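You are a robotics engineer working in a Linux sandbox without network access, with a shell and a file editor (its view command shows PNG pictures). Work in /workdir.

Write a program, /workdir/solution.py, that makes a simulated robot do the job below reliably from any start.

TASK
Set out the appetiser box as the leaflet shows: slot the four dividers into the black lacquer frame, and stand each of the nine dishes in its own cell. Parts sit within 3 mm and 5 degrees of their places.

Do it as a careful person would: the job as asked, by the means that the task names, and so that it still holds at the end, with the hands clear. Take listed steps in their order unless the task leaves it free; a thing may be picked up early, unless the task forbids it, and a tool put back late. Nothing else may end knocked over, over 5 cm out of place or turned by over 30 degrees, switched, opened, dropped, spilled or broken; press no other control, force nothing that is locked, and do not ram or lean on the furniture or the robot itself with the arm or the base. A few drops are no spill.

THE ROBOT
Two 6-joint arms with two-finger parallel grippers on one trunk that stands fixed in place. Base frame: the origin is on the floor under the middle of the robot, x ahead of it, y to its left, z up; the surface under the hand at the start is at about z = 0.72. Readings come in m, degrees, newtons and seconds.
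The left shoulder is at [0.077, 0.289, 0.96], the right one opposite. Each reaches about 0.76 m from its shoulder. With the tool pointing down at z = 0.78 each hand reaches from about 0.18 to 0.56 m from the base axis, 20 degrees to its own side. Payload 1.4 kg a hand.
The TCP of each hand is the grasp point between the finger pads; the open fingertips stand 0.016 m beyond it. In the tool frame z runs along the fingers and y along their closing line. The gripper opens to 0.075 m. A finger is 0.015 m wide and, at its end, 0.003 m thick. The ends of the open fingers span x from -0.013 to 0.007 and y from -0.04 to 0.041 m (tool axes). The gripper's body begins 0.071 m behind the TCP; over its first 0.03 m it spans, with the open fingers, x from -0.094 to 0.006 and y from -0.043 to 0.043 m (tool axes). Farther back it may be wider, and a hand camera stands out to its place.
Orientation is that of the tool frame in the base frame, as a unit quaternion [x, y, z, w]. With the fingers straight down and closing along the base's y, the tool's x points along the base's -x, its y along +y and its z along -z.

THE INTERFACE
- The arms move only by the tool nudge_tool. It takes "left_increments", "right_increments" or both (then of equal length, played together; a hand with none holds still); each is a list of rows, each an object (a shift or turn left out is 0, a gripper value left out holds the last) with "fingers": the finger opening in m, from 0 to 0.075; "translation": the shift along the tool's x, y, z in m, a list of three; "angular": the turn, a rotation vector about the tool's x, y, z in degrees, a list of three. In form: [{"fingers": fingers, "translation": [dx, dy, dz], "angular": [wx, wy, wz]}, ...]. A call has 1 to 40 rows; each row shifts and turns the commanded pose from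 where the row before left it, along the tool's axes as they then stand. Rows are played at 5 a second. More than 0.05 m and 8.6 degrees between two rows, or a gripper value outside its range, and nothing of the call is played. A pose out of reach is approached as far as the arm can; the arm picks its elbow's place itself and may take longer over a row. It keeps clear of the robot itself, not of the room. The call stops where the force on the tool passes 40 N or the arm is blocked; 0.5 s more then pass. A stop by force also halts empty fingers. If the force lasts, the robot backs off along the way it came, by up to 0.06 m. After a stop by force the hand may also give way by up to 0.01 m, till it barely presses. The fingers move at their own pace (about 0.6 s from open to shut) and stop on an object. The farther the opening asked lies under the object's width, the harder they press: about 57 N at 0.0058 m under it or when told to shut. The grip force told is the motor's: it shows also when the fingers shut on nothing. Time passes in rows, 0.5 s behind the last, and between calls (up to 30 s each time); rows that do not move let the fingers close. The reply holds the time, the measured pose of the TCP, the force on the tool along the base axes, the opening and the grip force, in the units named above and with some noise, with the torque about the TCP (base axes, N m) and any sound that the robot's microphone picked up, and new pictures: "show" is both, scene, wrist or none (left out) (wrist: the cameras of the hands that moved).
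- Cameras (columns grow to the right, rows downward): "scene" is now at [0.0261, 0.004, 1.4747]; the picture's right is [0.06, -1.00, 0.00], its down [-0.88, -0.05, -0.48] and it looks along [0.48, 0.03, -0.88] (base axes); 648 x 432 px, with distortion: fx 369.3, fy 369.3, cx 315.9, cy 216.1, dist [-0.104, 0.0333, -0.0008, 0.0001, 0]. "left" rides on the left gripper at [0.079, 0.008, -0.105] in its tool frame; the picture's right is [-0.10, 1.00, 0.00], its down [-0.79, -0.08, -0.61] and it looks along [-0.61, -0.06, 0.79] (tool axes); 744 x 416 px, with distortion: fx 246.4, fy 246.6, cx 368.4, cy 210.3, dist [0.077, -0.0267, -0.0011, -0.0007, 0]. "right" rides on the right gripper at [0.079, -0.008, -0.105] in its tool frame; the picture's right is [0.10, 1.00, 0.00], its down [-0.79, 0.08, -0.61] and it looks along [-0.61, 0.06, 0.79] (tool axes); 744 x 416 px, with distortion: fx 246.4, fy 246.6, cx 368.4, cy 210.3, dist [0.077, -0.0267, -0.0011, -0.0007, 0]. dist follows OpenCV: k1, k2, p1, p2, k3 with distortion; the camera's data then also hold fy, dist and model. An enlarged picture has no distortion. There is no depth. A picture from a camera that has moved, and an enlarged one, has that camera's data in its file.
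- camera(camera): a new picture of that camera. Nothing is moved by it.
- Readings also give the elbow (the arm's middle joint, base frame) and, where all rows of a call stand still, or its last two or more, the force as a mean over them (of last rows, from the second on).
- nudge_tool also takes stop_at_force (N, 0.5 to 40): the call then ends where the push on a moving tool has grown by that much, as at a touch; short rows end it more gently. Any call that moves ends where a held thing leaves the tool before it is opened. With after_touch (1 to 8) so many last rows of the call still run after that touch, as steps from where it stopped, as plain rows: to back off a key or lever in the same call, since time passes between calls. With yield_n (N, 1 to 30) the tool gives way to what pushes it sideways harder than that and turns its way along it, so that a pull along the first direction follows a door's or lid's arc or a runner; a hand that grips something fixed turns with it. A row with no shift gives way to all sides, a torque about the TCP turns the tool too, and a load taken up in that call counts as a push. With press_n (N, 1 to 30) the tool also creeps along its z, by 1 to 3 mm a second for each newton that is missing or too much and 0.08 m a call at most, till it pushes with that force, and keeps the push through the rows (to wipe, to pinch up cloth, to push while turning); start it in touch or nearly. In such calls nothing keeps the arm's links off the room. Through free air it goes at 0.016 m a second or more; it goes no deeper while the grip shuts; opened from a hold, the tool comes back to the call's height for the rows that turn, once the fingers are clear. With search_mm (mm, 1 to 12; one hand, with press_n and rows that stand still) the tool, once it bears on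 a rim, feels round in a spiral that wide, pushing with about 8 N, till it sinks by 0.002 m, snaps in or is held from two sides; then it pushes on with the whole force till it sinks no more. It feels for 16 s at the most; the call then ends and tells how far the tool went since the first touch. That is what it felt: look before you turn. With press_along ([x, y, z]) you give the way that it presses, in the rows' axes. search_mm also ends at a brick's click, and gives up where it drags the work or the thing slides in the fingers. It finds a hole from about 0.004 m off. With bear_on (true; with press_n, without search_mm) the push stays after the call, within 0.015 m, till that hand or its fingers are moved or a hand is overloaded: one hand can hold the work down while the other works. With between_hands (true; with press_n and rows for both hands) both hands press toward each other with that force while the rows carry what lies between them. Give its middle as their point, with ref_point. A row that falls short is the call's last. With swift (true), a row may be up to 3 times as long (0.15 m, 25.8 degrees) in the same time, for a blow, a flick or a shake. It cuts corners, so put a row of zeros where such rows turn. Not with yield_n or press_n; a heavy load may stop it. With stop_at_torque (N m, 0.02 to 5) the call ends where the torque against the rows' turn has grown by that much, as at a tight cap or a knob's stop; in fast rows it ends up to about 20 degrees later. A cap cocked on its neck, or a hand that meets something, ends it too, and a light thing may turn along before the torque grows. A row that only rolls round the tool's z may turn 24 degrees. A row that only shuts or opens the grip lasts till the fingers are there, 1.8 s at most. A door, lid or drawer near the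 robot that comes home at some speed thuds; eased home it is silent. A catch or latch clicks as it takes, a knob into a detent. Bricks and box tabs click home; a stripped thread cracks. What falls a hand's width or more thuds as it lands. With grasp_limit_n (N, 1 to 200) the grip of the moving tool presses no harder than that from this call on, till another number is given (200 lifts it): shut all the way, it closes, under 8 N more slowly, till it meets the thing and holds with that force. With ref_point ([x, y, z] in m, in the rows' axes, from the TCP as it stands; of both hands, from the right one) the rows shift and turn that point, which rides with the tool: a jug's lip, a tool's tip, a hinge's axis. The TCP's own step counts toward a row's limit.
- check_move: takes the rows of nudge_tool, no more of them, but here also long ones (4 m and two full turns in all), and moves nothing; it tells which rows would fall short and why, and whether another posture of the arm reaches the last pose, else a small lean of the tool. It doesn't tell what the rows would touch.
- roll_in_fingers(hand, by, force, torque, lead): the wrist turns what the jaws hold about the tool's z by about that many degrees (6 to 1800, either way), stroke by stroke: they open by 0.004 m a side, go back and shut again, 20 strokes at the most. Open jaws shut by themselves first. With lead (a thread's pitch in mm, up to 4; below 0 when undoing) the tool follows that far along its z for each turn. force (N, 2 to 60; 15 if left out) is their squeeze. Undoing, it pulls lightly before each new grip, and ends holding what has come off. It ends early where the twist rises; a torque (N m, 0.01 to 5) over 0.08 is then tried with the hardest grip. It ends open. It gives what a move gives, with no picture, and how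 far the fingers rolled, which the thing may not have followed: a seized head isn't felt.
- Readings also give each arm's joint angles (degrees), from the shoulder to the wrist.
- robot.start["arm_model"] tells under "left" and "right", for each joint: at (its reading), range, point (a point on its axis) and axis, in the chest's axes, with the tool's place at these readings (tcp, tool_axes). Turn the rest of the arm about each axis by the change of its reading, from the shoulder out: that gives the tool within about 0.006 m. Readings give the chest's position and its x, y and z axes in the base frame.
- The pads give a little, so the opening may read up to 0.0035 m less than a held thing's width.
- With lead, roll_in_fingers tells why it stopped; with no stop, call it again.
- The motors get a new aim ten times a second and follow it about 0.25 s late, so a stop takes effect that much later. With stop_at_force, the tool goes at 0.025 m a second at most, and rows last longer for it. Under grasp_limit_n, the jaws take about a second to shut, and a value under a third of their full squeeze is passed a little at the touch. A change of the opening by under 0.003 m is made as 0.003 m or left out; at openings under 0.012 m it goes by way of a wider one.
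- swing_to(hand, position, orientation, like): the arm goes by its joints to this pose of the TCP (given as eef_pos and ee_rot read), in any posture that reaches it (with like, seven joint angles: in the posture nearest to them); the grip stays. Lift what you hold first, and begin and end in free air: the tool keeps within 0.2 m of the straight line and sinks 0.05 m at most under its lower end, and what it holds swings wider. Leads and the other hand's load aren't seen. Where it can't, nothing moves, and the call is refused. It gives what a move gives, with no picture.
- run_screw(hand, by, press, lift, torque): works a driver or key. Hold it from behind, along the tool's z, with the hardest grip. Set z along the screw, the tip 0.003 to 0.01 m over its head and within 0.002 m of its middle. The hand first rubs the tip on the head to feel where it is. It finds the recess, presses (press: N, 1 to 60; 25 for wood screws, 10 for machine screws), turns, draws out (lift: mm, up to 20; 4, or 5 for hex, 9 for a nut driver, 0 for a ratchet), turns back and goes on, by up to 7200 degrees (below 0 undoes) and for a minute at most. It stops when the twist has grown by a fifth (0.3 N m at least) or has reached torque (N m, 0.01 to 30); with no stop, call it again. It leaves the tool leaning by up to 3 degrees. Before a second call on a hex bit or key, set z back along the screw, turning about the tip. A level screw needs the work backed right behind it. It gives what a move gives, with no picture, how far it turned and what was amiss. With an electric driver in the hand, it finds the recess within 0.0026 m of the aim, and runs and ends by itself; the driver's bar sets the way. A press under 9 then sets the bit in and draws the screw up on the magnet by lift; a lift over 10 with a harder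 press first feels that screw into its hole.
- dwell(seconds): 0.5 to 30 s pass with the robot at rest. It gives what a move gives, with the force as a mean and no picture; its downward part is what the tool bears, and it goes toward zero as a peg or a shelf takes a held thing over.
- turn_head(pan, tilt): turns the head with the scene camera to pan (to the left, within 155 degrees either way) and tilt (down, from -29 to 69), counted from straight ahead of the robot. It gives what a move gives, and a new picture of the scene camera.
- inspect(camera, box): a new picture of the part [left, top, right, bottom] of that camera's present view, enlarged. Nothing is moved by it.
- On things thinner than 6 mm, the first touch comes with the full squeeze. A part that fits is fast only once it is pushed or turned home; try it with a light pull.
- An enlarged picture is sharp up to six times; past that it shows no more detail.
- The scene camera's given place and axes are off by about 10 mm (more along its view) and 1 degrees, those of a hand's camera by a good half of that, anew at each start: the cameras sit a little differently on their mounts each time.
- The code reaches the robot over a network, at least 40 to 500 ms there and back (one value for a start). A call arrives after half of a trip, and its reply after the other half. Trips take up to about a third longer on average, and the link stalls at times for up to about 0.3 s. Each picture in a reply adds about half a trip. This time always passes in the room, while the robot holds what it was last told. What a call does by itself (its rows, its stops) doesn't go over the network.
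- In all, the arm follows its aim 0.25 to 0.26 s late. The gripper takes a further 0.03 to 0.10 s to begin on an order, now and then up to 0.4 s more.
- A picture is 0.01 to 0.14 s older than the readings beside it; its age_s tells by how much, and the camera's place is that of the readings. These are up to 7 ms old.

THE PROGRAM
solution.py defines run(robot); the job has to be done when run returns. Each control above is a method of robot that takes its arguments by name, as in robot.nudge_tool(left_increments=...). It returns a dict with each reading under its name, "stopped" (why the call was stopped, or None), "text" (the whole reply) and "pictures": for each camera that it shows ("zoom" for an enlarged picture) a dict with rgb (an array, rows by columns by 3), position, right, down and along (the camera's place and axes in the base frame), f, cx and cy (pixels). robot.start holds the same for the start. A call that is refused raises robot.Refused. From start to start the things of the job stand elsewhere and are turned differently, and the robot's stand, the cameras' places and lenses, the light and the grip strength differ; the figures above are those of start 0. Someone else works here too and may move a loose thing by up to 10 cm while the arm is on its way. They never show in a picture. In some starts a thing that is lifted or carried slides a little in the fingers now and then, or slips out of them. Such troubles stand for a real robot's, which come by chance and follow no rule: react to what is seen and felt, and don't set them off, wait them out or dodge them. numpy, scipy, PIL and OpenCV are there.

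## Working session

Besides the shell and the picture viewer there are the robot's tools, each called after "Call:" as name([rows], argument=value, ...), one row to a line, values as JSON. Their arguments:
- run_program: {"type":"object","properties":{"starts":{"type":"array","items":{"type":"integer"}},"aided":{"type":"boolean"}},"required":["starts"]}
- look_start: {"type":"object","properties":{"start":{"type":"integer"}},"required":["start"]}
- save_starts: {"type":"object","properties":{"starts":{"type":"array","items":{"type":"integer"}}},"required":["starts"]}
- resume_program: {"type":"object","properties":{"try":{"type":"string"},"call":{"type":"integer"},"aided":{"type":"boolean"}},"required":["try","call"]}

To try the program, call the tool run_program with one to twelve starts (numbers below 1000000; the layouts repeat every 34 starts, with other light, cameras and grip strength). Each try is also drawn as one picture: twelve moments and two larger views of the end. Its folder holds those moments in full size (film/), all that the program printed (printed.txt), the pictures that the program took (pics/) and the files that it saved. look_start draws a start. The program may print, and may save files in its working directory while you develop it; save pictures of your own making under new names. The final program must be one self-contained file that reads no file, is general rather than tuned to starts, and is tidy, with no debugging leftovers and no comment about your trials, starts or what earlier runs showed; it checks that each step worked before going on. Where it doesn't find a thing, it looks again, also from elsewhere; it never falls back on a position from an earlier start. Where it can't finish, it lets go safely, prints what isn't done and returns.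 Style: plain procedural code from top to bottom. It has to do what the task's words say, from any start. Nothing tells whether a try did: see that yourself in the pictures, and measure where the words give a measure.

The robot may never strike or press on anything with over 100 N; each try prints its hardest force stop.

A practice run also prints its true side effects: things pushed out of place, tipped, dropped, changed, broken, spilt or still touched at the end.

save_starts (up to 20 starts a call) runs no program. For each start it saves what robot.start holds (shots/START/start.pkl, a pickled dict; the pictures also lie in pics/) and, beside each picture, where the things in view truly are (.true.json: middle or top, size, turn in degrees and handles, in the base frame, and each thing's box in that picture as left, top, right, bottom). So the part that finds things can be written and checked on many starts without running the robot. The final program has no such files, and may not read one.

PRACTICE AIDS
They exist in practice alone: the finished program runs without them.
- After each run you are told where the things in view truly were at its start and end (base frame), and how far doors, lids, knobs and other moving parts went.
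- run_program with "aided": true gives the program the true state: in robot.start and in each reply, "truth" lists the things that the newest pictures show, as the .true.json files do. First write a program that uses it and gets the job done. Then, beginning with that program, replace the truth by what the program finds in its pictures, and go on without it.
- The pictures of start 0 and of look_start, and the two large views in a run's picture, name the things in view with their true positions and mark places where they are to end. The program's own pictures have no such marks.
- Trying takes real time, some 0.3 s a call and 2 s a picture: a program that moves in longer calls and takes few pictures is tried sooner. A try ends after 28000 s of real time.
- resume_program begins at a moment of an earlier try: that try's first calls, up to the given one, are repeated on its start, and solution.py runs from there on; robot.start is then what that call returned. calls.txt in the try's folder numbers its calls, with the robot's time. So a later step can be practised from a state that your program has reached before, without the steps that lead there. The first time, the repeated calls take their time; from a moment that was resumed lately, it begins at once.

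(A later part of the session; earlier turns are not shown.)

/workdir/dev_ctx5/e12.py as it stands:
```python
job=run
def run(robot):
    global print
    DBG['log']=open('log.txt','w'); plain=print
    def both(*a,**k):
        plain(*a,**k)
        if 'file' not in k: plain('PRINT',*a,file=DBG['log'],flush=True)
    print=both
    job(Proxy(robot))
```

Call:
run_program(starts=[204,218,219,220,221,222,223,224,225,226,227,228], aided=true)

```text
start 204: the program ran to its end; ended at 1187 s after 710 calls; force stops 0; side effects: none; picture: runs/050_start204/film.png
truly, at the start (base frame, m): lacquer frame middle [0.568, 0.118, 0.735], turned -61.0 degrees; red divider middle [0.44, 0.448, 0.735], turned 0.0 degrees; pale divider middle [0.44, 0.396, 0.735], turned 0.0 degrees; red divider middle [0.44, 0.344, 0.735], turned 0.0 degrees; pale divider middle [0.44, 0.292, 0.735], turned 0.0 degrees; edamame dish middle [0.352, 0.022, 0.742], turned 22.0 degrees; tofu dish middle [0.521, -0.239, 0.742], turned 68.0 degrees; pumpkin dish middle [0.528, -0.114, 0.742], turned 108.0 degrees; black bean dish middle [0.702, -0.133, 0.742], turned -114.0 degrees; radish dish middle [0.349, -0.197, 0.742], turned 91.0 degrees; roe dish middle [0.553, -0.362, 0.742], turned -81.0 degrees; omelette dish middle [0.36, 0.1, 0.742], turned 174.0 degrees; cucumber dish middle [0.264, -0.071, 0.742], turned 132.0 degrees; plum dish middle [0.419, -0.106, 0.742], turned 139.0 degrees
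truly, at the end (base frame, m): lacquer frame middle [0.44, -0.006, 0.735], turned -90.0 degrees; red divider middle [0.403, -0.006, 0.739], turned -90.0 degrees; pale divider middle [0.439, 0.03, 0.739], turned 0.0 degrees; red divider middle [0.477, -0.006, 0.739], turned -90.0 degrees; pale divider middle [0.44, -0.043, 0.739], turned 0.0 degrees; edamame dish middle [0.512, 0.067, 0.75], turned 12.0 degrees; tofu dish middle [0.514, -0.007, 0.75], turned 93.0 degrees; pumpkin dish middle [0.512, -0.079, 0.75], turned 122.0 degrees; black bean dish middle [0.44, 0.066, 0.75], turned -75.0 degrees; radish dish middle [0.441, -0.007, 0.75], turned 109.0 degrees; roe dish middle [0.44, -0.081, 0.75], turned -46.0 degrees; omelette dish middle [0.367, 0.068, 0.75], turned 175.0 degrees; cucumber dish middle [0.368, -0.006, 0.75], turned 127.0 degrees; plum dish middle [0.366, -0.079, 0.75], turned 147.0 degrees; lantern leaflet middle [0.38, -0.711, 0.873], turned 0.0 degrees
Setback: stopped in row 6 (left hand): the held thing left the tool; the comman
Setback: stopped in row 8 (left hand): the held thing left the tool; the comman
The four dividers are in and the nine dishes stand in their cells.

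start 218: the program ran to its end; ended at 799 s after 625 calls; force stops 0; side effects: none; picture: runs/050_start218/film.png
truly, at the start (base frame, m): lacquer frame middle [0.474, 0.075, 0.735], turned 88.0 degrees; red divider middle [0.39, 0.398, 0.735], turned 0.0 degrees; pale divider middle [0.39, 0.346, 0.735], turned 0.0 degrees; red divider middle [0.39, 0.294, 0.735], turned 0.0 degrees; pale divider middle [0.39, 0.242, 0.735], turned 0.0 degrees; edamame dish middle [0.361, -0.387, 0.742], turned -60.0 degrees; tofu dish middle [0.634, -0.214, 0.742], turned -93.0 degrees; pumpkin dish middle [0.472, -0.233, 0.742], turned 144.0 degrees; black bean dish middle [0.233, -0.403, 0.742], turned -174.0 degrees; radish dish middle [0.264, -0.037, 0.742], turned 56.0 degrees; roe dish middle [0.566, -0.101, 0.742], turned -118.0 degrees; omelette dish middle [0.231, -0.156, 0.742], turned 134.0 degrees; cucumber dish middle [0.664, -0.307, 0.742], turned 125.0 degrees; plum dish middle [0.464, -0.137, 0.742], turned -50.0 degrees
truly, at the end (base frame, m): lacquer frame middle [0.385, 0.023, 0.735], turned 91.0 degrees; red divider middle [0.348, 0.022, 0.739], turned -89.0 degrees; pale divider middle [0.385, 0.06, 0.739], turned 2.0 degrees; red divider middle [0.422, 0.024, 0.739], turned -88.0 degrees; pale divider middle [0.386, -0.014, 0.739], turned 2.0 degrees; edamame dish middle [0.456, 0.098, 0.75], turned 3.0 degrees; tofu dish middle [0.459, 0.024, 0.75], turned -62.0 degrees; pumpkin dish middle [0.461, -0.047, 0.75], turned 168.0 degrees; black bean dish middle [0.385, 0.097, 0.75], turned -29.0 degrees; radish dish middle [0.387, 0.023, 0.75], turned 48.0 degrees; roe dish middle [0.388, -0.05, 0.75], turned -101.0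 degrees; omelette dish middle [0.311, 0.093, 0.75], turned 72.0 degrees; cucumber dish middle [0.312, 0.02, 0.75], turned 179.0 degrees; plum dish middle [0.314, -0.051, 0.75], turned -25.0 degrees; lantern leaflet middle [0.33, -0.761, 0.873], turned 0.0 degrees
Setback: the plum dish has gone from under the hand
Setback: stopped in row 8 (left hand): the held thing left the tool; the comman
The four dividers are in and the nine dishes stand in their cells.

start 219: the program ran to its end; ended at 2746 s after 1709 calls; force stops 0; side effects: none; picture: runs/050_start219/film.png
truly, at the start (base frame, m): lacquer frame middle [0.521, 0.115, 0.735], turned -99.0 degrees; red divider middle [0.44, 0.448, 0.735], turned 0.0 degrees; pale divider middle [0.44, 0.396, 0.735], turned 0.0 degrees; red divider middle [0.44, 0.344, 0.735], turned 0.0 degrees; pale divider middle [0.44, 0.292, 0.735], turned 0.0 degrees; edamame dish middle [0.47, -0.178, 0.742], turned -164.0 degrees; tofu dish middle [0.582, -0.336, 0.742], turned 174.0 degrees; pumpkin dish middle [0.292, 0.119, 0.742], turned 121.0 degrees; black bean dish middle [0.45, -0.071, 0.742], turned -71.0 degrees; radish dish middle [0.316, -0.016, 0.742], turned 138.0 degrees; roe dish middle [0.655, -0.194, 0.742], turned 147.0 degrees; omelette dish middle [0.343, -0.123, 0.742], turned 174.0 degrees; cucumber dish middle [0.673, -0.098, 0.742], turned 154.0 degrees; plum dish middle [0.393, -0.303, 0.742], turned -21.0 degrees
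truly, at the end (base frame, m): lacquer frame middle [0.368, -0.003, 0.735], turned -89.0 degrees; red divider middle [0.388, 0.281, 0.766], turned -109.0 degrees; pale divider middle [0.439, 0.576, 0.722], turned -48.0 degrees; red divider middle [0.405, -0.003, 0.739], turned -89.0 degrees; pale divider middle [0.41, 0.235, 0.775], turned -18.0 degrees; edamame dish middle [0.413, 0.535, 0.746], turned -148.0 degrees; tofu dish middle [0.438, -0.014, 0.75], turned -150.0 degrees; pumpkin dish middle [0.442, -0.075, 0.75], turned 90.0 degrees; black bean dish middle [0.454, 0.226, 0.742], turned -77.0 degrees; radish dish middle [0.526, 0.195, 0.746], turned -12.0 degrees; roe dish middle [0.377, -0.058, 0.75], turned 134.0 degrees; omelette dish middle [0.285, 0.022, 0.75], turned -76.0 degrees; cucumber dish middle [0.364, 0.228, 0.742], turned -156.0 degrees; plum dish middle [0.394, -0.304, 0.742], turned -20.0 degrees; lantern leaflet middle [0.38, -0.711, 0.873], turned 0.0 degrees
Setback: the omelette dish has gone from under the hand
Setback: stopped in row 14 (right hand): the held thing left the tool; the comm
Setback: the edamame dish does not stand in its cell
Setback: stopped in row 7 (right hand): the held thing left the tool; the comma
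Setback: the frame is not to be seen
Setback: the frame is not to be seen
Setback: the frame is not to be seen
Setback: the frame is not to be seen
Setback: the fallen radish dish is not to be found
Setback: the frame is not to be seen
Setback: the frame is not where it was
Setback: the frame is not to be seen
Setback: the dish is not in the fingers
Setback: the fallen edamame dish is not to be found
Setback: the fallen edamame dish is not to be found
Not done: the edamame dish, the cucumber dish, the plum dish

start 220: the program ran to its end; ended at 1242 s after 737 calls; force stops 0; side effects: none; picture: runs/050_start220/film.png
truly, at the start (base frame, m): lacquer frame middle [0.545, 0.125, 0.735], turned 165.0 degrees; red divider middle [0.49, 0.448, 0.735], turned 0.0 degrees; pale divider middle [0.49, 0.396, 0.735], turned 0.0 degrees; red divider middle [0.49, 0.344, 0.735], turned 0.0 degrees; pale divider middle [0.49, 0.292, 0.735], turned 0.0 degrees; edamame dish middle [0.635, -0.24, 0.742], turned 51.0 degrees; tofu dish middle [0.315, -0.305, 0.742], turned 30.0 degrees; pumpkin dish middle [0.349, 0.079, 0.742], turned -136.0 degrees; black bean dish middle [0.625, -0.11, 0.742], turned 100.0 degrees; radish dish middle [0.32, -0.082, 0.742], turned -117.0 degrees; roe dish middle [0.449, -0.176, 0.742], turned -117.0 degrees; omelette dish middle [0.46, -0.327, 0.742], turned 86.0 degrees; cucumber dish middle [0.685, -0.336, 0.742], turned -162.0 degrees; plum dish middle [0.474, -0.079, 0.742], turned -95.0 degrees
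truly, at the end (base frame, m): lacquer frame middle [0.405, 0.005, 0.735], turned -180.0 degrees; red divider middle [0.367, 0.005, 0.739], turned -90.0 degrees; pale divider middle [0.405, 0.042, 0.739], turned 0.0 degrees; red divider middle [0.441, 0.005, 0.739], turned -90.0 degrees; pale divider middle [0.405, -0.032, 0.739], turned 0.0 degrees; edamame dish middle [0.477, 0.077, 0.75], turned 88.0 degrees; tofu dish middle [0.478, 0.005, 0.75], turned 28.0 degrees; pumpkin dish middle [0.477, -0.067, 0.75], turned -130.0 degrees; black bean dish middle [0.405, 0.078, 0.75], turned 130.0 degrees; radish dish middle [0.405, 0.005, 0.75], turned -115.0 degrees; roe dish middle [0.405, -0.069, 0.75], turned -100.0 degrees; omelette dish middle [0.331, 0.079, 0.75], turned 146.0 degrees; cucumber dish middle [0.331, 0.004, 0.75], turned -119.0 degrees; plum dish middle [0.332, -0.069, 0.75], turned -81.0 degrees; lantern leaflet middle [0.43, -0.711, 0.873], turned 0.0 degrees
Setback: stopped in row 5 (right hand): the held thing left the tool; the comma
The four dividers are in and the nine dishes stand in their cells.

start 221: the program ran to its end; ended at 666 s after 565 calls; force stops 0; side effects: none; picture: runs/050_start221/film.png
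truly, at the start (base frame, m): lacquer frame middle [0.48, 0.05, 0.735], turned -88.0 degrees; red divider middle [0.39, 0.398, 0.735], turned 0.0 degrees; pale divider middle [0.39, 0.346, 0.735], turned 0.0 degrees; red divider middle [0.39, 0.294, 0.735], turned 0.0 degrees; pale divider middle [0.39, 0.242, 0.735], turned 0.0 degrees; edamame dish middle [0.369, -0.172, 0.742], turned 73.0 degrees; tofu dish middle [0.442, -0.325, 0.742], turned 73.0 degrees; pumpkin dish middle [0.284, -0.058, 0.742], turned -24.0 degrees; black bean dish middle [0.235, 0.095, 0.742], turned -77.0 degrees; radish dish middle [0.577, -0.158, 0.742], turned -5.0 degrees; roe dish middle [0.62, -0.277, 0.742], turned -114.0 degrees; omelette dish middle [0.274, -0.234, 0.742], turned -111.0 degrees; cucumber dish middle [0.449, -0.216, 0.742], turned -173.0 degrees; plum dish middle [0.357, -0.275, 0.742], turned 99.0 degrees
truly, at the end (base frame, m): lacquer frame middle [0.399, -0.003, 0.735], turned -89.0 degrees; red divider middle [0.363, -0.003, 0.739], turned -89.0 degrees; pale divider middle [0.399, 0.034, 0.739], turned 1.0 degrees; red divider middle [0.436, -0.002, 0.739], turned -89.0 degrees; pale divider middle [0.4, -0.04, 0.739], turned 1.0 degrees; edamame dish middle [0.47, 0.071, 0.75], turned 92.0 degrees; tofu dish middle [0.474, -0.002, 0.75], turned 114.0 degrees; pumpkin dish middle [0.474, -0.075, 0.75], turned -47.0 degrees; black bean dish middle [0.399, 0.07, 0.75], turned -53.0 degrees; radish dish middle [0.399, -0.002, 0.75], turned 20.0 degrees; roe dish middle [0.401, -0.077, 0.75], turned -83.0 degrees; omelette dish middle [0.325, 0.07, 0.75], turned -114.0 degrees; cucumber dish middle [0.326, -0.004, 0.75], turned -136.0 degrees; plum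 dish middle [0.327, -0.078, 0.75], turned 135.0 degrees; lantern leaflet middle [0.33, -0.761, 0.873], turned 0.0 degrees
Setback: stopped in row 6 (left hand): the held thing left the tool; the comman
The four dividers are in and the nine dishes stand in their cells.

start 222: the program ran to its end; ended at 1011 s after 632 calls; force stops 0; side effects: none; picture: runs/050_start222/film.png
truly, at the start (base frame, m): lacquer frame middle [0.547, -0.024, 0.735], turned -4.0 degrees; red divider middle [0.44, 0.298, 0.735], turned 0.0 degrees; pale divider middle [0.44, 0.246, 0.735], turned 0.0 degrees; red divider middle [0.44, 0.194, 0.735], turned 0.0 degrees; pale divider middle [0.44, 0.142, 0.735], turned 0.0 degrees; edamame dish middle [0.52, -0.484, 0.742], turned -89.0 degrees; tofu dish middle [0.262, -0.207, 0.742], turned -147.0 degrees; pumpkin dish middle [0.371, -0.211, 0.742], turned 118.0 degrees; black bean dish middle [0.602, -0.295, 0.742], turned -70.0 degrees; radish dish middle [0.369, -0.481, 0.742], turned 153.0 degrees; roe dish middle [0.273, -0.297, 0.742], turned 119.0 degrees; omelette dish middle [0.487, -0.273, 0.742], turned 173.0 degrees; cucumber dish middle [0.283, 0.035, 0.742], turned -143.0 degrees; plum dish middle [0.383, -0.326, 0.742], turned 155.0 degrees
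truly, at the end (base frame, m): lacquer frame middle [0.402, -0.034, 0.735], turned -1.0 degrees; red divider middle [0.365, -0.033, 0.739], turned -92.0 degrees; pale divider middle [0.402, 0.003, 0.739], turned -2.0 degrees; red divider middle [0.438, -0.035, 0.739], turned -92.0 degrees; pale divider middle [0.401, -0.071, 0.739], turned -1.0 degrees; edamame dish middle [0.477, 0.039, 0.75], turned -27.0 degrees; tofu dish middle [0.475, -0.036, 0.75], turned 170.0 degrees; pumpkin dish middle [0.473, -0.108, 0.75], turned 127.0 degrees; black bean dish middle [0.403, 0.039, 0.75], turned -24.0 degrees; radish dish middle [0.402, -0.033, 0.75], turned -135.0 degrees; roe dish middle [0.4, -0.108, 0.75], turned 157.0 degrees; omelette dish middle [0.33, 0.042, 0.75], turned -148.0 degrees; cucumber dish middle [0.328, -0.033, 0.75], turned -149.0 degrees; plum dish middle [0.326, -0.106, 0.75], turned -161.0 degrees; sushi boat leaflet middle [0.43, 0.741, 0.873], turned 180.0 degrees
Setback: the roe dish has gone from under the hand
The four dividers are in and the nine dishes stand in their cells.

start 223: the program ran to its end; ended at 1055 s after 634 calls; force stops 0; side effects: none; picture: runs/050_start223/film.png
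truly, at the start (base frame, m): lacquer frame middle [0.497, 0.116, 0.735], turned -111.0 degrees; red divider middle [0.54, 0.448, 0.735], turned 0.0 degrees; pale divider middle [0.54, 0.396, 0.735], turned 0.0 degrees; red divider middle [0.54, 0.344, 0.735], turned 0.0 degrees; pale divider middle [0.54, 0.292, 0.735], turned 0.0 degrees; edamame dish middle [0.475, -0.262, 0.742], turned -176.0 degrees; tofu dish middle [0.47, -0.117, 0.742], turned 147.0 degrees; pumpkin dish middle [0.733, -0.037, 0.742], turned -134.0 degrees; black bean dish middle [0.513, -0.402, 0.742], turned 148.0 degrees; radish dish middle [0.663, -0.305, 0.742], turned -23.0 degrees; roe dish middle [0.587, -0.188, 0.742], turned -167.0 degrees; omelette dish middle [0.383, -0.238, 0.742], turned -45.0 degrees; cucumber dish middle [0.62, -0.105, 0.742], turned 85.0 degrees; plum dish middle [0.382, -0.151, 0.742], turned 65.0 degrees; lantern leaflet middle [0.48, -0.711, 0.873], turned 0.0 degrees
truly, at the end (base frame, m): lacquer frame middle [0.426, 0.013, 0.735], turned -89.0 degrees; red divider middle [0.389, 0.012, 0.739], turned -89.0 degrees; pale divider middle [0.426, 0.05, 0.739], turned 1.0 degrees; red divider middle [0.463, 0.014, 0.739], turned -89.0 degrees; pale divider middle [0.427, -0.024, 0.739], turned 1.0 degrees; edamame dish middle [0.498, 0.086, 0.75], turned -149.0 degrees; tofu dish middle [0.501, 0.014, 0.75], turned 158.0 degrees; pumpkin dish middle [0.502, -0.059, 0.75], turned -78.0 degrees; black bean dish middle [0.426, 0.086, 0.75], turned -153.0 degrees; radish dish middle [0.426, 0.013, 0.75], turned 18.0 degrees; roe dish middle [0.427, -0.061, 0.75], turned -146.0 degrees; omelette dish middle [0.351, 0.085, 0.75], turned -3.0 degrees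; cucumber dish middle [0.353, 0.011, 0.75], turned 113.0 degrees; plum dish middle [0.354, -0.061, 0.75], turned 79.0 degrees; lantern leaflet middle [0.48, -0.711, 0.873], turned 0.0 degrees
Setback: the pumpkin dish has gone from under the hand
The four dividers are in and the nine dishes stand in their cells.

start 224: the program ran to its end; ended at 949 s after 697 calls; force stops 0; side effects: none; picture: runs/050_start224/film.png
truly, at the start (base frame, m): lacquer frame middle [0.55, 0.051, 0.735], turned -153.0 degrees; red divider middle [0.44, 0.398, 0.735], turned 0.0 degrees; pale divider middle [0.44, 0.346, 0.735], turned 0.0 degrees; red divider middle [0.44, 0.294, 0.735], turned 0.0 degrees; pale divider middle [0.44, 0.242, 0.735], turned 0.0 degrees; edamame dish middle [0.336, -0.078, 0.742], turned -49.0 degrees; tofu dish middle [0.62, -0.205, 0.742], turned 146.0 degrees; pumpkin dish middle [0.275, 0.096, 0.742], turned 116.0 degrees; black bean dish middle [0.521, -0.274, 0.742], turned -65.0 degrees; radish dish middle [0.341, -0.392, 0.742], turned 84.0 degrees; roe dish middle [0.575, -0.408, 0.742], turned 154.0 degrees; omelette dish middle [0.259, -0.243, 0.742], turned 158.0 degrees; cucumber dish middle [0.486, -0.17, 0.742], turned -67.0 degrees; plum dish middle [0.392, -0.31, 0.742], turned 174.0 degrees; lantern leaflet middle [0.38, -0.761, 0.873], turned 0.0 degrees
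truly, at the end (base frame, m): lacquer frame middle [0.377, 0.01, 0.735], turned -179.0 degrees; red divider middle [0.34, 0.01, 0.739], turned -89.0 degrees; pale divider middle [0.376, 0.047, 0.739], turned 1.0 degrees; red divider middle [0.414, 0.011, 0.739], turned -89.0 degrees; pale divider middle [0.378, -0.027, 0.739], turned 1.0 degrees; edamame dish middle [0.45, 0.085, 0.75], turned -41.0 degrees; tofu dish middle [0.45, 0.013, 0.75], turned 176.0 degrees; pumpkin dish middle [0.451, -0.062, 0.75], turned 118.0 degrees; black bean dish middle [0.375, 0.083, 0.75], turned -18.0 degrees; radish dish middle [0.376, 0.011, 0.75], turned 145.0 degrees; roe dish middle [0.378, -0.061, 0.75], turned -156.0 degrees; omelette dish middle [0.303, 0.082, 0.75], turned 150.0 degrees; cucumber dish middle [0.304, 0.009, 0.75], turned -32.0 degrees; plum dish middle [0.306, -0.063, 0.75], turned -144.0 degrees; lantern leaflet middle [0.38, -0.761, 0.873], turned 0.0 degrees
Setback: the roe dish does not stand in its cell
The four dividers are in and the nine dishes stand in their cells.

start 225: the program ran to its end; ended at 906 s after 591 calls; force stops 0; side effects: none; picture: runs/050_start225/film.png
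truly, at the start (base frame, m): lacquer frame middle [0.516, -0.033, 0.735], turned -87.0 degrees; red divider middle [0.44, 0.298, 0.735], turned 0.0 degrees; pale divider middle [0.44, 0.246, 0.735], turned 0.0 degrees; red divider middle [0.44, 0.194, 0.735], turned 0.0 degrees; pale divider middle [0.44, 0.142, 0.735], turned 0.0 degrees; edamame dish middle [0.29, -0.24, 0.742], turned 114.0 degrees; tofu dish middle [0.61, -0.279, 0.742], turned -52.0 degrees; pumpkin dish middle [0.622, -0.476, 0.742], turned 103.0 degrees; black bean dish middle [0.735, -0.278, 0.742], turned 29.0 degrees; radish dish middle [0.317, -0.049, 0.742], turned -6.0 degrees; roe dish middle [0.509, -0.419, 0.742], turned 125.0 degrees; omelette dish middle [0.498, -0.302, 0.742], turned -180.0 degrees; cucumber dish middle [0.488, -0.221, 0.742], turned -56.0 degrees; plum dish middle [0.366, -0.486, 0.742], turned -86.0 degrees; lantern leaflet middle [0.38, -0.861, 0.873], turned 0.0 degrees
truly, at the end (base frame, m): lacquer frame middle [0.386, -0.033, 0.735], turned -90.0 degrees; red divider middle [0.349, -0.033, 0.739], turned -90.0 degrees; pale divider middle [0.387, 0.003, 0.739], turned 0.0 degrees; red divider middle [0.423, -0.033, 0.739], turned -90.0 degrees; pale divider middle [0.386, -0.07, 0.739], turned 0.0 degrees; edamame dish middle [0.458, 0.039, 0.75], turned 90.0 degrees; tofu dish middle [0.46, -0.033, 0.75], turned -20.0 degrees; pumpkin dish middle [0.46, -0.106, 0.75], turned 147.0 degrees; black bean dish middle [0.386, 0.04, 0.75], turned 76.0 degrees; radish dish middle [0.388, -0.033, 0.75], turned -12.0 degrees; roe dish middle [0.387, -0.106, 0.75], turned 172.0 degrees; omelette dish middle [0.312, 0.041, 0.75], turned -124.0 degrees;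 cucumber dish middle [0.311, -0.033, 0.75], turned -18.0 degrees; plum dish middle [0.313, -0.107, 0.75], turned -14.0 degrees; sushi boat leaflet middle [0.43, 0.741, 0.873], turned 180.0 degrees
Setback: the black bean dish has gone from under the hand
The four dividers are in and the nine dishes stand in their cells.

start 226: the program ran to its end; ended at 913 s after 652 calls; force stops 0; side effects: none; picture: runs/050_start226/film.png
truly, at the start (base frame, m): lacquer frame middle [0.467, -0.026, 0.735], turned 94.0 degrees; red divider middle [0.44, 0.298, 0.735], turned 0.0 degrees; pale divider middle [0.44, 0.246, 0.735], turned 0.0 degrees; red divider middle [0.44, 0.194, 0.735], turned 0.0 degrees; pale divider middle [0.44, 0.142, 0.735], turned 0.0 degrees; edamame dish middle [0.281, -0.341, 0.742], turned -7.0 degrees; tofu dish middle [0.555, -0.207, 0.742], turned 112.0 degrees; pumpkin dish middle [0.438, -0.24, 0.742], turned -11.0 degrees; black bean dish middle [0.409, -0.539, 0.742], turned 64.0 degrees; radish dish middle [0.664, -0.325, 0.742], turned -62.0 degrees; roe dish middle [0.632, -0.503, 0.742], turned 159.0 degrees; omelette dish middle [0.514, -0.374, 0.742], turned -1.0 degrees; cucumber dish middle [0.277, -0.169, 0.742], turned -53.0 degrees; plum dish middle [0.425, -0.366, 0.742], turned -77.0 degrees; lantern leaflet middle [0.38, -0.861, 0.873], turned 0.0 degrees
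truly, at the end (base frame, m): lacquer frame middle [0.38, -0.018, 0.735], turned 89.0 degrees; red divider middle [0.343, -0.017, 0.739], turned -91.0 degrees; pale divider middle [0.381, 0.019, 0.739], turned -1.0 degrees; red divider middle [0.417, -0.019, 0.739], turned -91.0 degrees; pale divider middle [0.379, -0.055, 0.739], turned -1.0 degrees; edamame dish middle [0.456, 0.053, 0.75], turned 84.0 degrees; tofu dish middle [0.454, -0.02, 0.75], turned 137.0 degrees; pumpkin dish middle [0.451, -0.093, 0.75], turned 8.0 degrees; black bean dish middle [0.38, 0.056, 0.75], turned 147.0 degrees; radish dish middle [0.38, -0.019, 0.75], turned -19.0 degrees; roe dish middle [0.378, -0.093, 0.75], turned -150.0 degrees; omelette dish middle [0.308, 0.056, 0.75], turned 64.0 degrees; cucumber dish middle [0.306, -0.016, 0.75], turned -54.0 degrees; plum dish middle [0.304, -0.09, 0.75], turned 134.0 degrees; sushi boat leaflet middle [0.43, 0.741, 0.873], turned 180.0 degrees
Setback: stopped in row 13 (right hand): the held thing left the tool; the comm
The four dividers are in and the nine dishes stand in their cells.

start 227: the program ran to its end; ended at 728 s after 581 calls; force stops 0; side effects: none; picture: runs/050_start227/film.png
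truly, at the start (base frame, m): lacquer frame middle [0.533, -0.088, 0.735], turned -88.0 degrees; red divider middle [0.44, 0.348, 0.735], turned 0.0 degrees; pale divider middle [0.44, 0.296, 0.735], turned 0.0 degrees; red divider middle [0.44, 0.244, 0.735], turned 0.0 degrees; pale divider middle [0.44, 0.192, 0.735], turned 0.0 degrees; edamame dish middle [0.271, -0.283, 0.742], turned -176.0 degrees; tofu dish middle [0.597, -0.394, 0.742], turned 166.0 degrees; pumpkin dish middle [0.251, -0.202, 0.742], turned -80.0 degrees; black bean dish middle [0.311, -0.085, 0.742], turned 64.0 degrees; radish dish middle [0.269, -0.357, 0.742], turned 82.0 degrees; roe dish middle [0.441, -0.278, 0.742], turned -33.0 degrees; omelette dish middle [0.286, -0.472, 0.742], turned 113.0 degrees; cucumber dish middle [0.561, -0.301, 0.742], turned -149.0 degrees; plum dish middle [0.409, -0.411, 0.742], turned 179.0 degrees; lantern leaflet middle [0.38, -0.811, 0.873], turned 0.0 degrees
truly, at the end (base frame, m): lacquer frame middle [0.37, -0.034, 0.735], turned -90.0 degrees; red divider middle [0.333, -0.034, 0.739], turned -90.0 degrees; pale divider middle [0.369, 0.003, 0.739], turned 0.0 degrees; red divider middle [0.407, -0.034, 0.739], turned -90.0 degrees; pale divider middle [0.369, -0.071, 0.739], turned 0.0 degrees; edamame dish middle [0.442, 0.038, 0.75], turned 169.0 degrees; tofu dish middle [0.443, -0.035, 0.75], turned -150.0 degrees; pumpkin dish middle [0.443, -0.108, 0.75], turned -120.0 degrees; black bean dish middle [0.371, 0.039, 0.75], turned 71.0 degrees; radish dish middle [0.371, -0.034, 0.75], turned 177.0 degrees; roe dish middle [0.369, -0.108, 0.75], turned -5.0 degrees; omelette dish middle [0.296, 0.041, 0.75], turned -157.0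 degrees; cucumber dish middle [0.297, -0.035, 0.75], turned -100.0 degrees; plum dish middle [0.296, -0.107, 0.75], turned -125.0 degrees; lantern leaflet middle [0.38, -0.811, 0.873], turned 0.0 degrees; sushi boat leaflet middle [0.43, 0.791, 0.873], turned 180.0 degrees
The four dividers are in and the nine dishes stand in their cells.

start 228: the program ran to its end; ended at 813 s after 629 calls; force stops 0; side effects: none; picture: runs/050_start228/film.png
truly, at the start (base frame, m): lacquer frame middle [0.667, -0.016, 0.735], turned 90.0 degrees; red divider middle [0.54, 0.348, 0.735], turned 0.0 degrees; pale divider middle [0.54, 0.296, 0.735], turned 0.0 degrees; red divider middle [0.54, 0.244, 0.735], turned 0.0 degrees; pale divider middle [0.54, 0.192, 0.735], turned 0.0 degrees; edamame dish middle [0.664, -0.444, 0.742], turned 93.0 degrees; tofu dish middle [0.524, -0.216, 0.742], turned -34.0 degrees; pumpkin dish middle [0.437, -0.11, 0.742], turned -110.0 degrees; black bean dish middle [0.605, -0.335, 0.742], turned 37.0 degrees; radish dish middle [0.56, -0.423, 0.742], turned -145.0 degrees; roe dish middle [0.729, -0.211, 0.742], turned -157.0 degrees; omelette dish middle [0.399, -0.23, 0.742], turned -157.0 degrees; cucumber dish middle [0.413, 0.015, 0.742], turned 151.0 degrees; plum dish middle [0.424, -0.387, 0.742], turned -6.0 degrees; lantern leaflet middle [0.48, -0.811, 0.873], turned 0.0 degrees
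truly, at the end (base frame, m): lacquer frame middle [0.417, -0.021, 0.735], turned 92.0 degrees; red divider middle [0.381, -0.022, 0.739], turned -88.0 degrees; pale divider middle [0.417, 0.016, 0.739], turned 1.0 degrees; red divider middle [0.455, -0.02, 0.739], turned -88.0 degrees; pale divider middle [0.419, -0.058, 0.739], turned 2.0 degrees; edamame dish middle [0.489, 0.055, 0.75], turned 116.0 degrees; tofu dish middle [0.491, -0.019, 0.75], turned -11.0 degrees; pumpkin dish middle [0.493, -0.092, 0.75], turned -112.0 degrees; black bean dish middle [0.415, 0.052, 0.75], turned 83.0 degrees; radish dish middle [0.419, -0.02, 0.75], turned -95.0 degrees; roe dish middle [0.42, -0.095, 0.75], turned -126.0 degrees; omelette dish middle [0.342, 0.05, 0.75], turned -118.0 degrees; cucumber dish middle [0.343, -0.023, 0.75], turned 141.0 degrees; plum dish middle [0.346, -0.097, 0.75], turned 43.0 degrees
The four dividers are in and the nine dishes stand in their cells.
```

```bash
cd /workdir && python3 tools/sum.py 050 2>&1 | tail -40; ls runs | tail -15; ls runs/050_start219 | head -50
```

```text
204 F a F a F a F a F R: <#154 lift_bar row 6 (left hand): the held thing left the tool; the> !stopped in row 6 (left hand): the h! R: <#180 lift_bar row 8 (left hand): the held thing left the tool; the> !stopped in row 8 (left hand): the h! R: A(-0,1,1) . h =1 R: A(-13,0,0) . t h =3 P: A(0,0,1) . h =-0 P: A(0,1,1) . h =0 eda+ eda+ tof++ pum++ pum+ bla a bla+ rad+ roe+ ome+ cuc+ plu+ !The four dividers are in and the nine dishes! | head max 1.4
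218 F a F a !the plum dish has gone from under t! F R: <#108 lift_bar row 8 (left hand): the held thing left the tool; the> !stopped in row 8 (left hand): the h! R: A(-2,-5,2) . h =3 R: A(-1,-2,-0) . h =3 P: A(-1,-1,0) . h =1 P: A(-1,0,0) . h =1 eda+ tof++ pum+ bla++++ bla+ rad+ roe++ ome+++++ cuc++ plu+ !The four dividers are in and the nine dishes! | head max 1.4
219 F a F a F a F a !the omelette dish has gone from und! F a <#135 carry_dish row 14 (right hand): the held thing left the tool; t> !stopped in row 14 (right hand): the! F R: A(-2,2,1) . h =2 R: A(-0,-0,0) . h =2 P: A(-0,0,0) . h h =0 P: A(-0,1,4) . h =0 eda++ !the edamame dish does not stand in ! eda+ tof+ pum++++ bla+ rad++ roe a roe+ ome++ cuc a <#668 carry_dish row 7 (right hand): the held thing left the tool; th> !stopped in row 7 (right hand): the ! Sr Sr !the frame is not to be seen! Sr !the frame is not to be seen! Sr Sr !the frame is not to be seen! Sr !the frame is not to be seen! Sr !the fallen radish dish is not to be! Sr !the frame is not to be seen! Sr eda !the frame is not where it was! Sr !the frame is not to be seen! Sr !the dish is not in the fingers! Sr Sr !the fallen edamame dish is not to b! Sr !the fallen edamame dish is not to b! !Not done: the edamame dish, the cucumber dis! | head max 3.9
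220 F a F a F a F R: A(-1,2,0) . h =2 R: A(0,-2,0) . h =3 P: A(-1,-0,0) . h =0 P: A(0,0,0) . h =1 eda++ tof+++ pum++++ pum+ bla++++ bla+ rad+ roe+ ome++ cuc a cuc <#619 carry_dish row 5 (right hand): the held thing left the tool; th> !stopped in row 5 (right hand): the ! cuc+ plu+ !The four dividers are in and the nine dishes! | head max 1.6
221 F a F R: A(-2,2,-0) . h =3 R: <#127 lift_bar row 6 (left hand): the held thing left the tool; the> !stopped in row 6 (left hand): the h! R: A(-0,-3,1) . h =5 P: A(-0,-0,1) . h =1 P: A(-0,2,0) . h =1 eda+ eda+ tof++ pum+ bla+ rad++ roe++ ome+ cuc+ plu+ !The four dividers are in and the nine dishes! | head max 1.6
222 F a F R: A(2,2,1) . h =3 R: A(-0,1,2) . h =2 P: A(-2,-1,1) . h =1 P: A(-0,1,0) . h =1 eda+ eda++++ tof+ pum+ pum++ bla+ rad+ roe !the roe dish has gone from under th! roe+ ome++ cuc++++ plu+++ !The four dividers are in and the nine dishes! | head max 1.4
223 F a F R: A(-2,-1,-1) . h =2 R: A(-11,-5,-2) . h =2 P: A(-2,-2,1) . h =0 P: A(0,0,0) . h =1 eda++++ eda+ tof++ pum a !the pumpkin dish has gone from unde! pum a pum+++ bla+ rad a rad+ roe+ ome++ cuc+++ plu+ !The four dividers are in and the nine dishes! | head max 1.5
224 F a F a F R: A(-1,2,-0) . h =3 R: A(-1,-0,0) . t h =4 P: A(1,-0,0) . h =1 P: A(-0,1,1) . h =1 eda+ eda+ tof++ pum++++ bla++ rad+++ roe+ !the roe dish does not stand in its ! roe+ ome+ cuc++++ cuc+ plu+ !The four dividers are in and the nine dishes! | head max 2.0
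225 F a F R: A(-1,1,-0) . h =3 R: A(-0,0,-1) . h =3 P: A(0,1,0) . h =0 P: A(-0,1,0) . h =1 eda+ eda+ tof+ pum++ bla a !the black bean dish has gone from u! bla a bla+ rad+ roe+ ome++ cuc++++ plu+ !The four dividers are in and the nine dishes! | head max 1.8
226 F R: A(-0,-1,0) . h =2 R: A(-1,-0,3) . h =2 P: A(1,0,0) . h =-0 P: A(1,3,1) . t h =0 eda+++ tof+++ pum+ bla++++ rad a rad+ roe a roe+ ome+ cuc+ plu <#534 carry_dish row 13 (right hand): the held thing left the tool; t> !stopped in row 13 (right hand): the! plu+ !The four dividers are in and the nine dishes! | head max 1.9
227 F a F R: A(-1,0,0) . h =2 R: A(-0,0,0) . h =2 P: A(0,-0,0) . h =0 P: A(-1,0,-0) . h =0 eda+ eda+ tof+++ pum+ pum+ bla+ rad+ roe+ ome+++ cuc+ plu++ !The four dividers are in and the nine dishes! | head max 1.7
228 F a F a F R: A(-0,-0,-0) . h =3 R: A(-0,-3,-1) . t t h h h =3 P: A(1,-3,1) . h =0 P: A(-1,1,0) . h h =0 eda a eda+++ tof+ pum++ bla++++ rad++ roe a roe+ ome+++ cuc+ plu+ !The four dividers are in and the nine dishes! | head max 1.4
047_start212
048_start212
049_start212
050_start204
050_start218
050_start219
050_start220
050_start221
050_start222
050_start223
050_start224
050_start225
050_start226
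050_start227
050_start228
bot1034.pkl
bot1086.pkl
bot113.pkl
bot1189.pkl
bot1240.pkl
bot1303.pkl
bot135.pkl
bot1356.pkl
bot1420.pkl
bot1601.pkl
bot1701.pkl
bot375.pkl
bot668.pkl
bot849.pkl
bot901.pkl
calls.txt
case029.pkl
case125.pkl
case221.pkl
case223.pkl
case225.pkl
case268.pkl
case269.pkl
case312.pkl
case313.pkl
case314.pkl
case315.pkl
case369.pkl
case374.pkl
case375.pkl
case380.pkl
case381.pkl
case382.pkl
case383.pkl
case388.pkl
case389.pkl
case390.pkl
case391.pkl
d001_frame_s0.jpg
d001_frame_s1.jpg
d002_frame_l0.jpg
d002_frame_l1.jpg
d003_frame_l0.jpg
d003_frame_l1.jpg
d004_frame_l0.jpg
d004_frame_l1.jpg
d005_frame_s0.jpg
d005_frame_s1.jpg
d006_frame_r0.jpg
d006_frame_r1.jpg
```

```bash
cd /workdir && wc -l dev/p*.py dev/dbg.py dev/e12.py && cat dev/e12.py dev/e22.py && wc -l runs/050_start219/log.txt
```

```text
   207 dev/p1_base.py
    98 dev/p2_move.py
   154 dev/p3_see.py
   156 dev/p4_things.py
   203 dev/p5_bars.py
   135 dev/p6_survey.py
   140 dev/p7_plan.py
   275 dev/p8_dishes.py
   202 dev/p8_fallen.py
   209 dev/p8_stray.py
   267 dev/p9_main.py
    87 dev/dbg.py
    14 dev/e12.py
  2147 total
job=run
def run(robot):
    global print
    DBG['log']=open('log.txt','w'); plain=print; proxy=Proxy(robot)
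    def both(*a,**k):
        plain(*[str(x)[:70] for x in a],**k)
        if 'file' not in k:
            plain('PRINT',*a,file=DBG['log'],flush=True)
            plain('TRUTH',[(t['name'],t['centre'],t['yaw'],t['tilt']) for t in getattr(proxy,'truth',[])],file=DBG['log'],flush=True)
    def quiet(*a,**k):
        if 'file' in k: plain(*a,**k)
        else: both(*a,**k)
    print=quiet
    job(proxy)
# resume at a kept case; dividers only
def run(robot):
    global serve_dish
    DBG['log']=open('log.txt','w'); proxy=Proxy(robot); bot=resumed(proxy,all_cases())
    def serve_dish(bot,name): return False
    back_off(bot)
    for _ in range(3):
        try: do_job(bot); print('done'); return
        except (Trouble,robot.Refused) as t: print('Setback',str(t)[:60]); note('PRINT',t); keep_case(bot); back_off(bot)
    give_up(bot)
2357 runs/050_start219/log.txt
```

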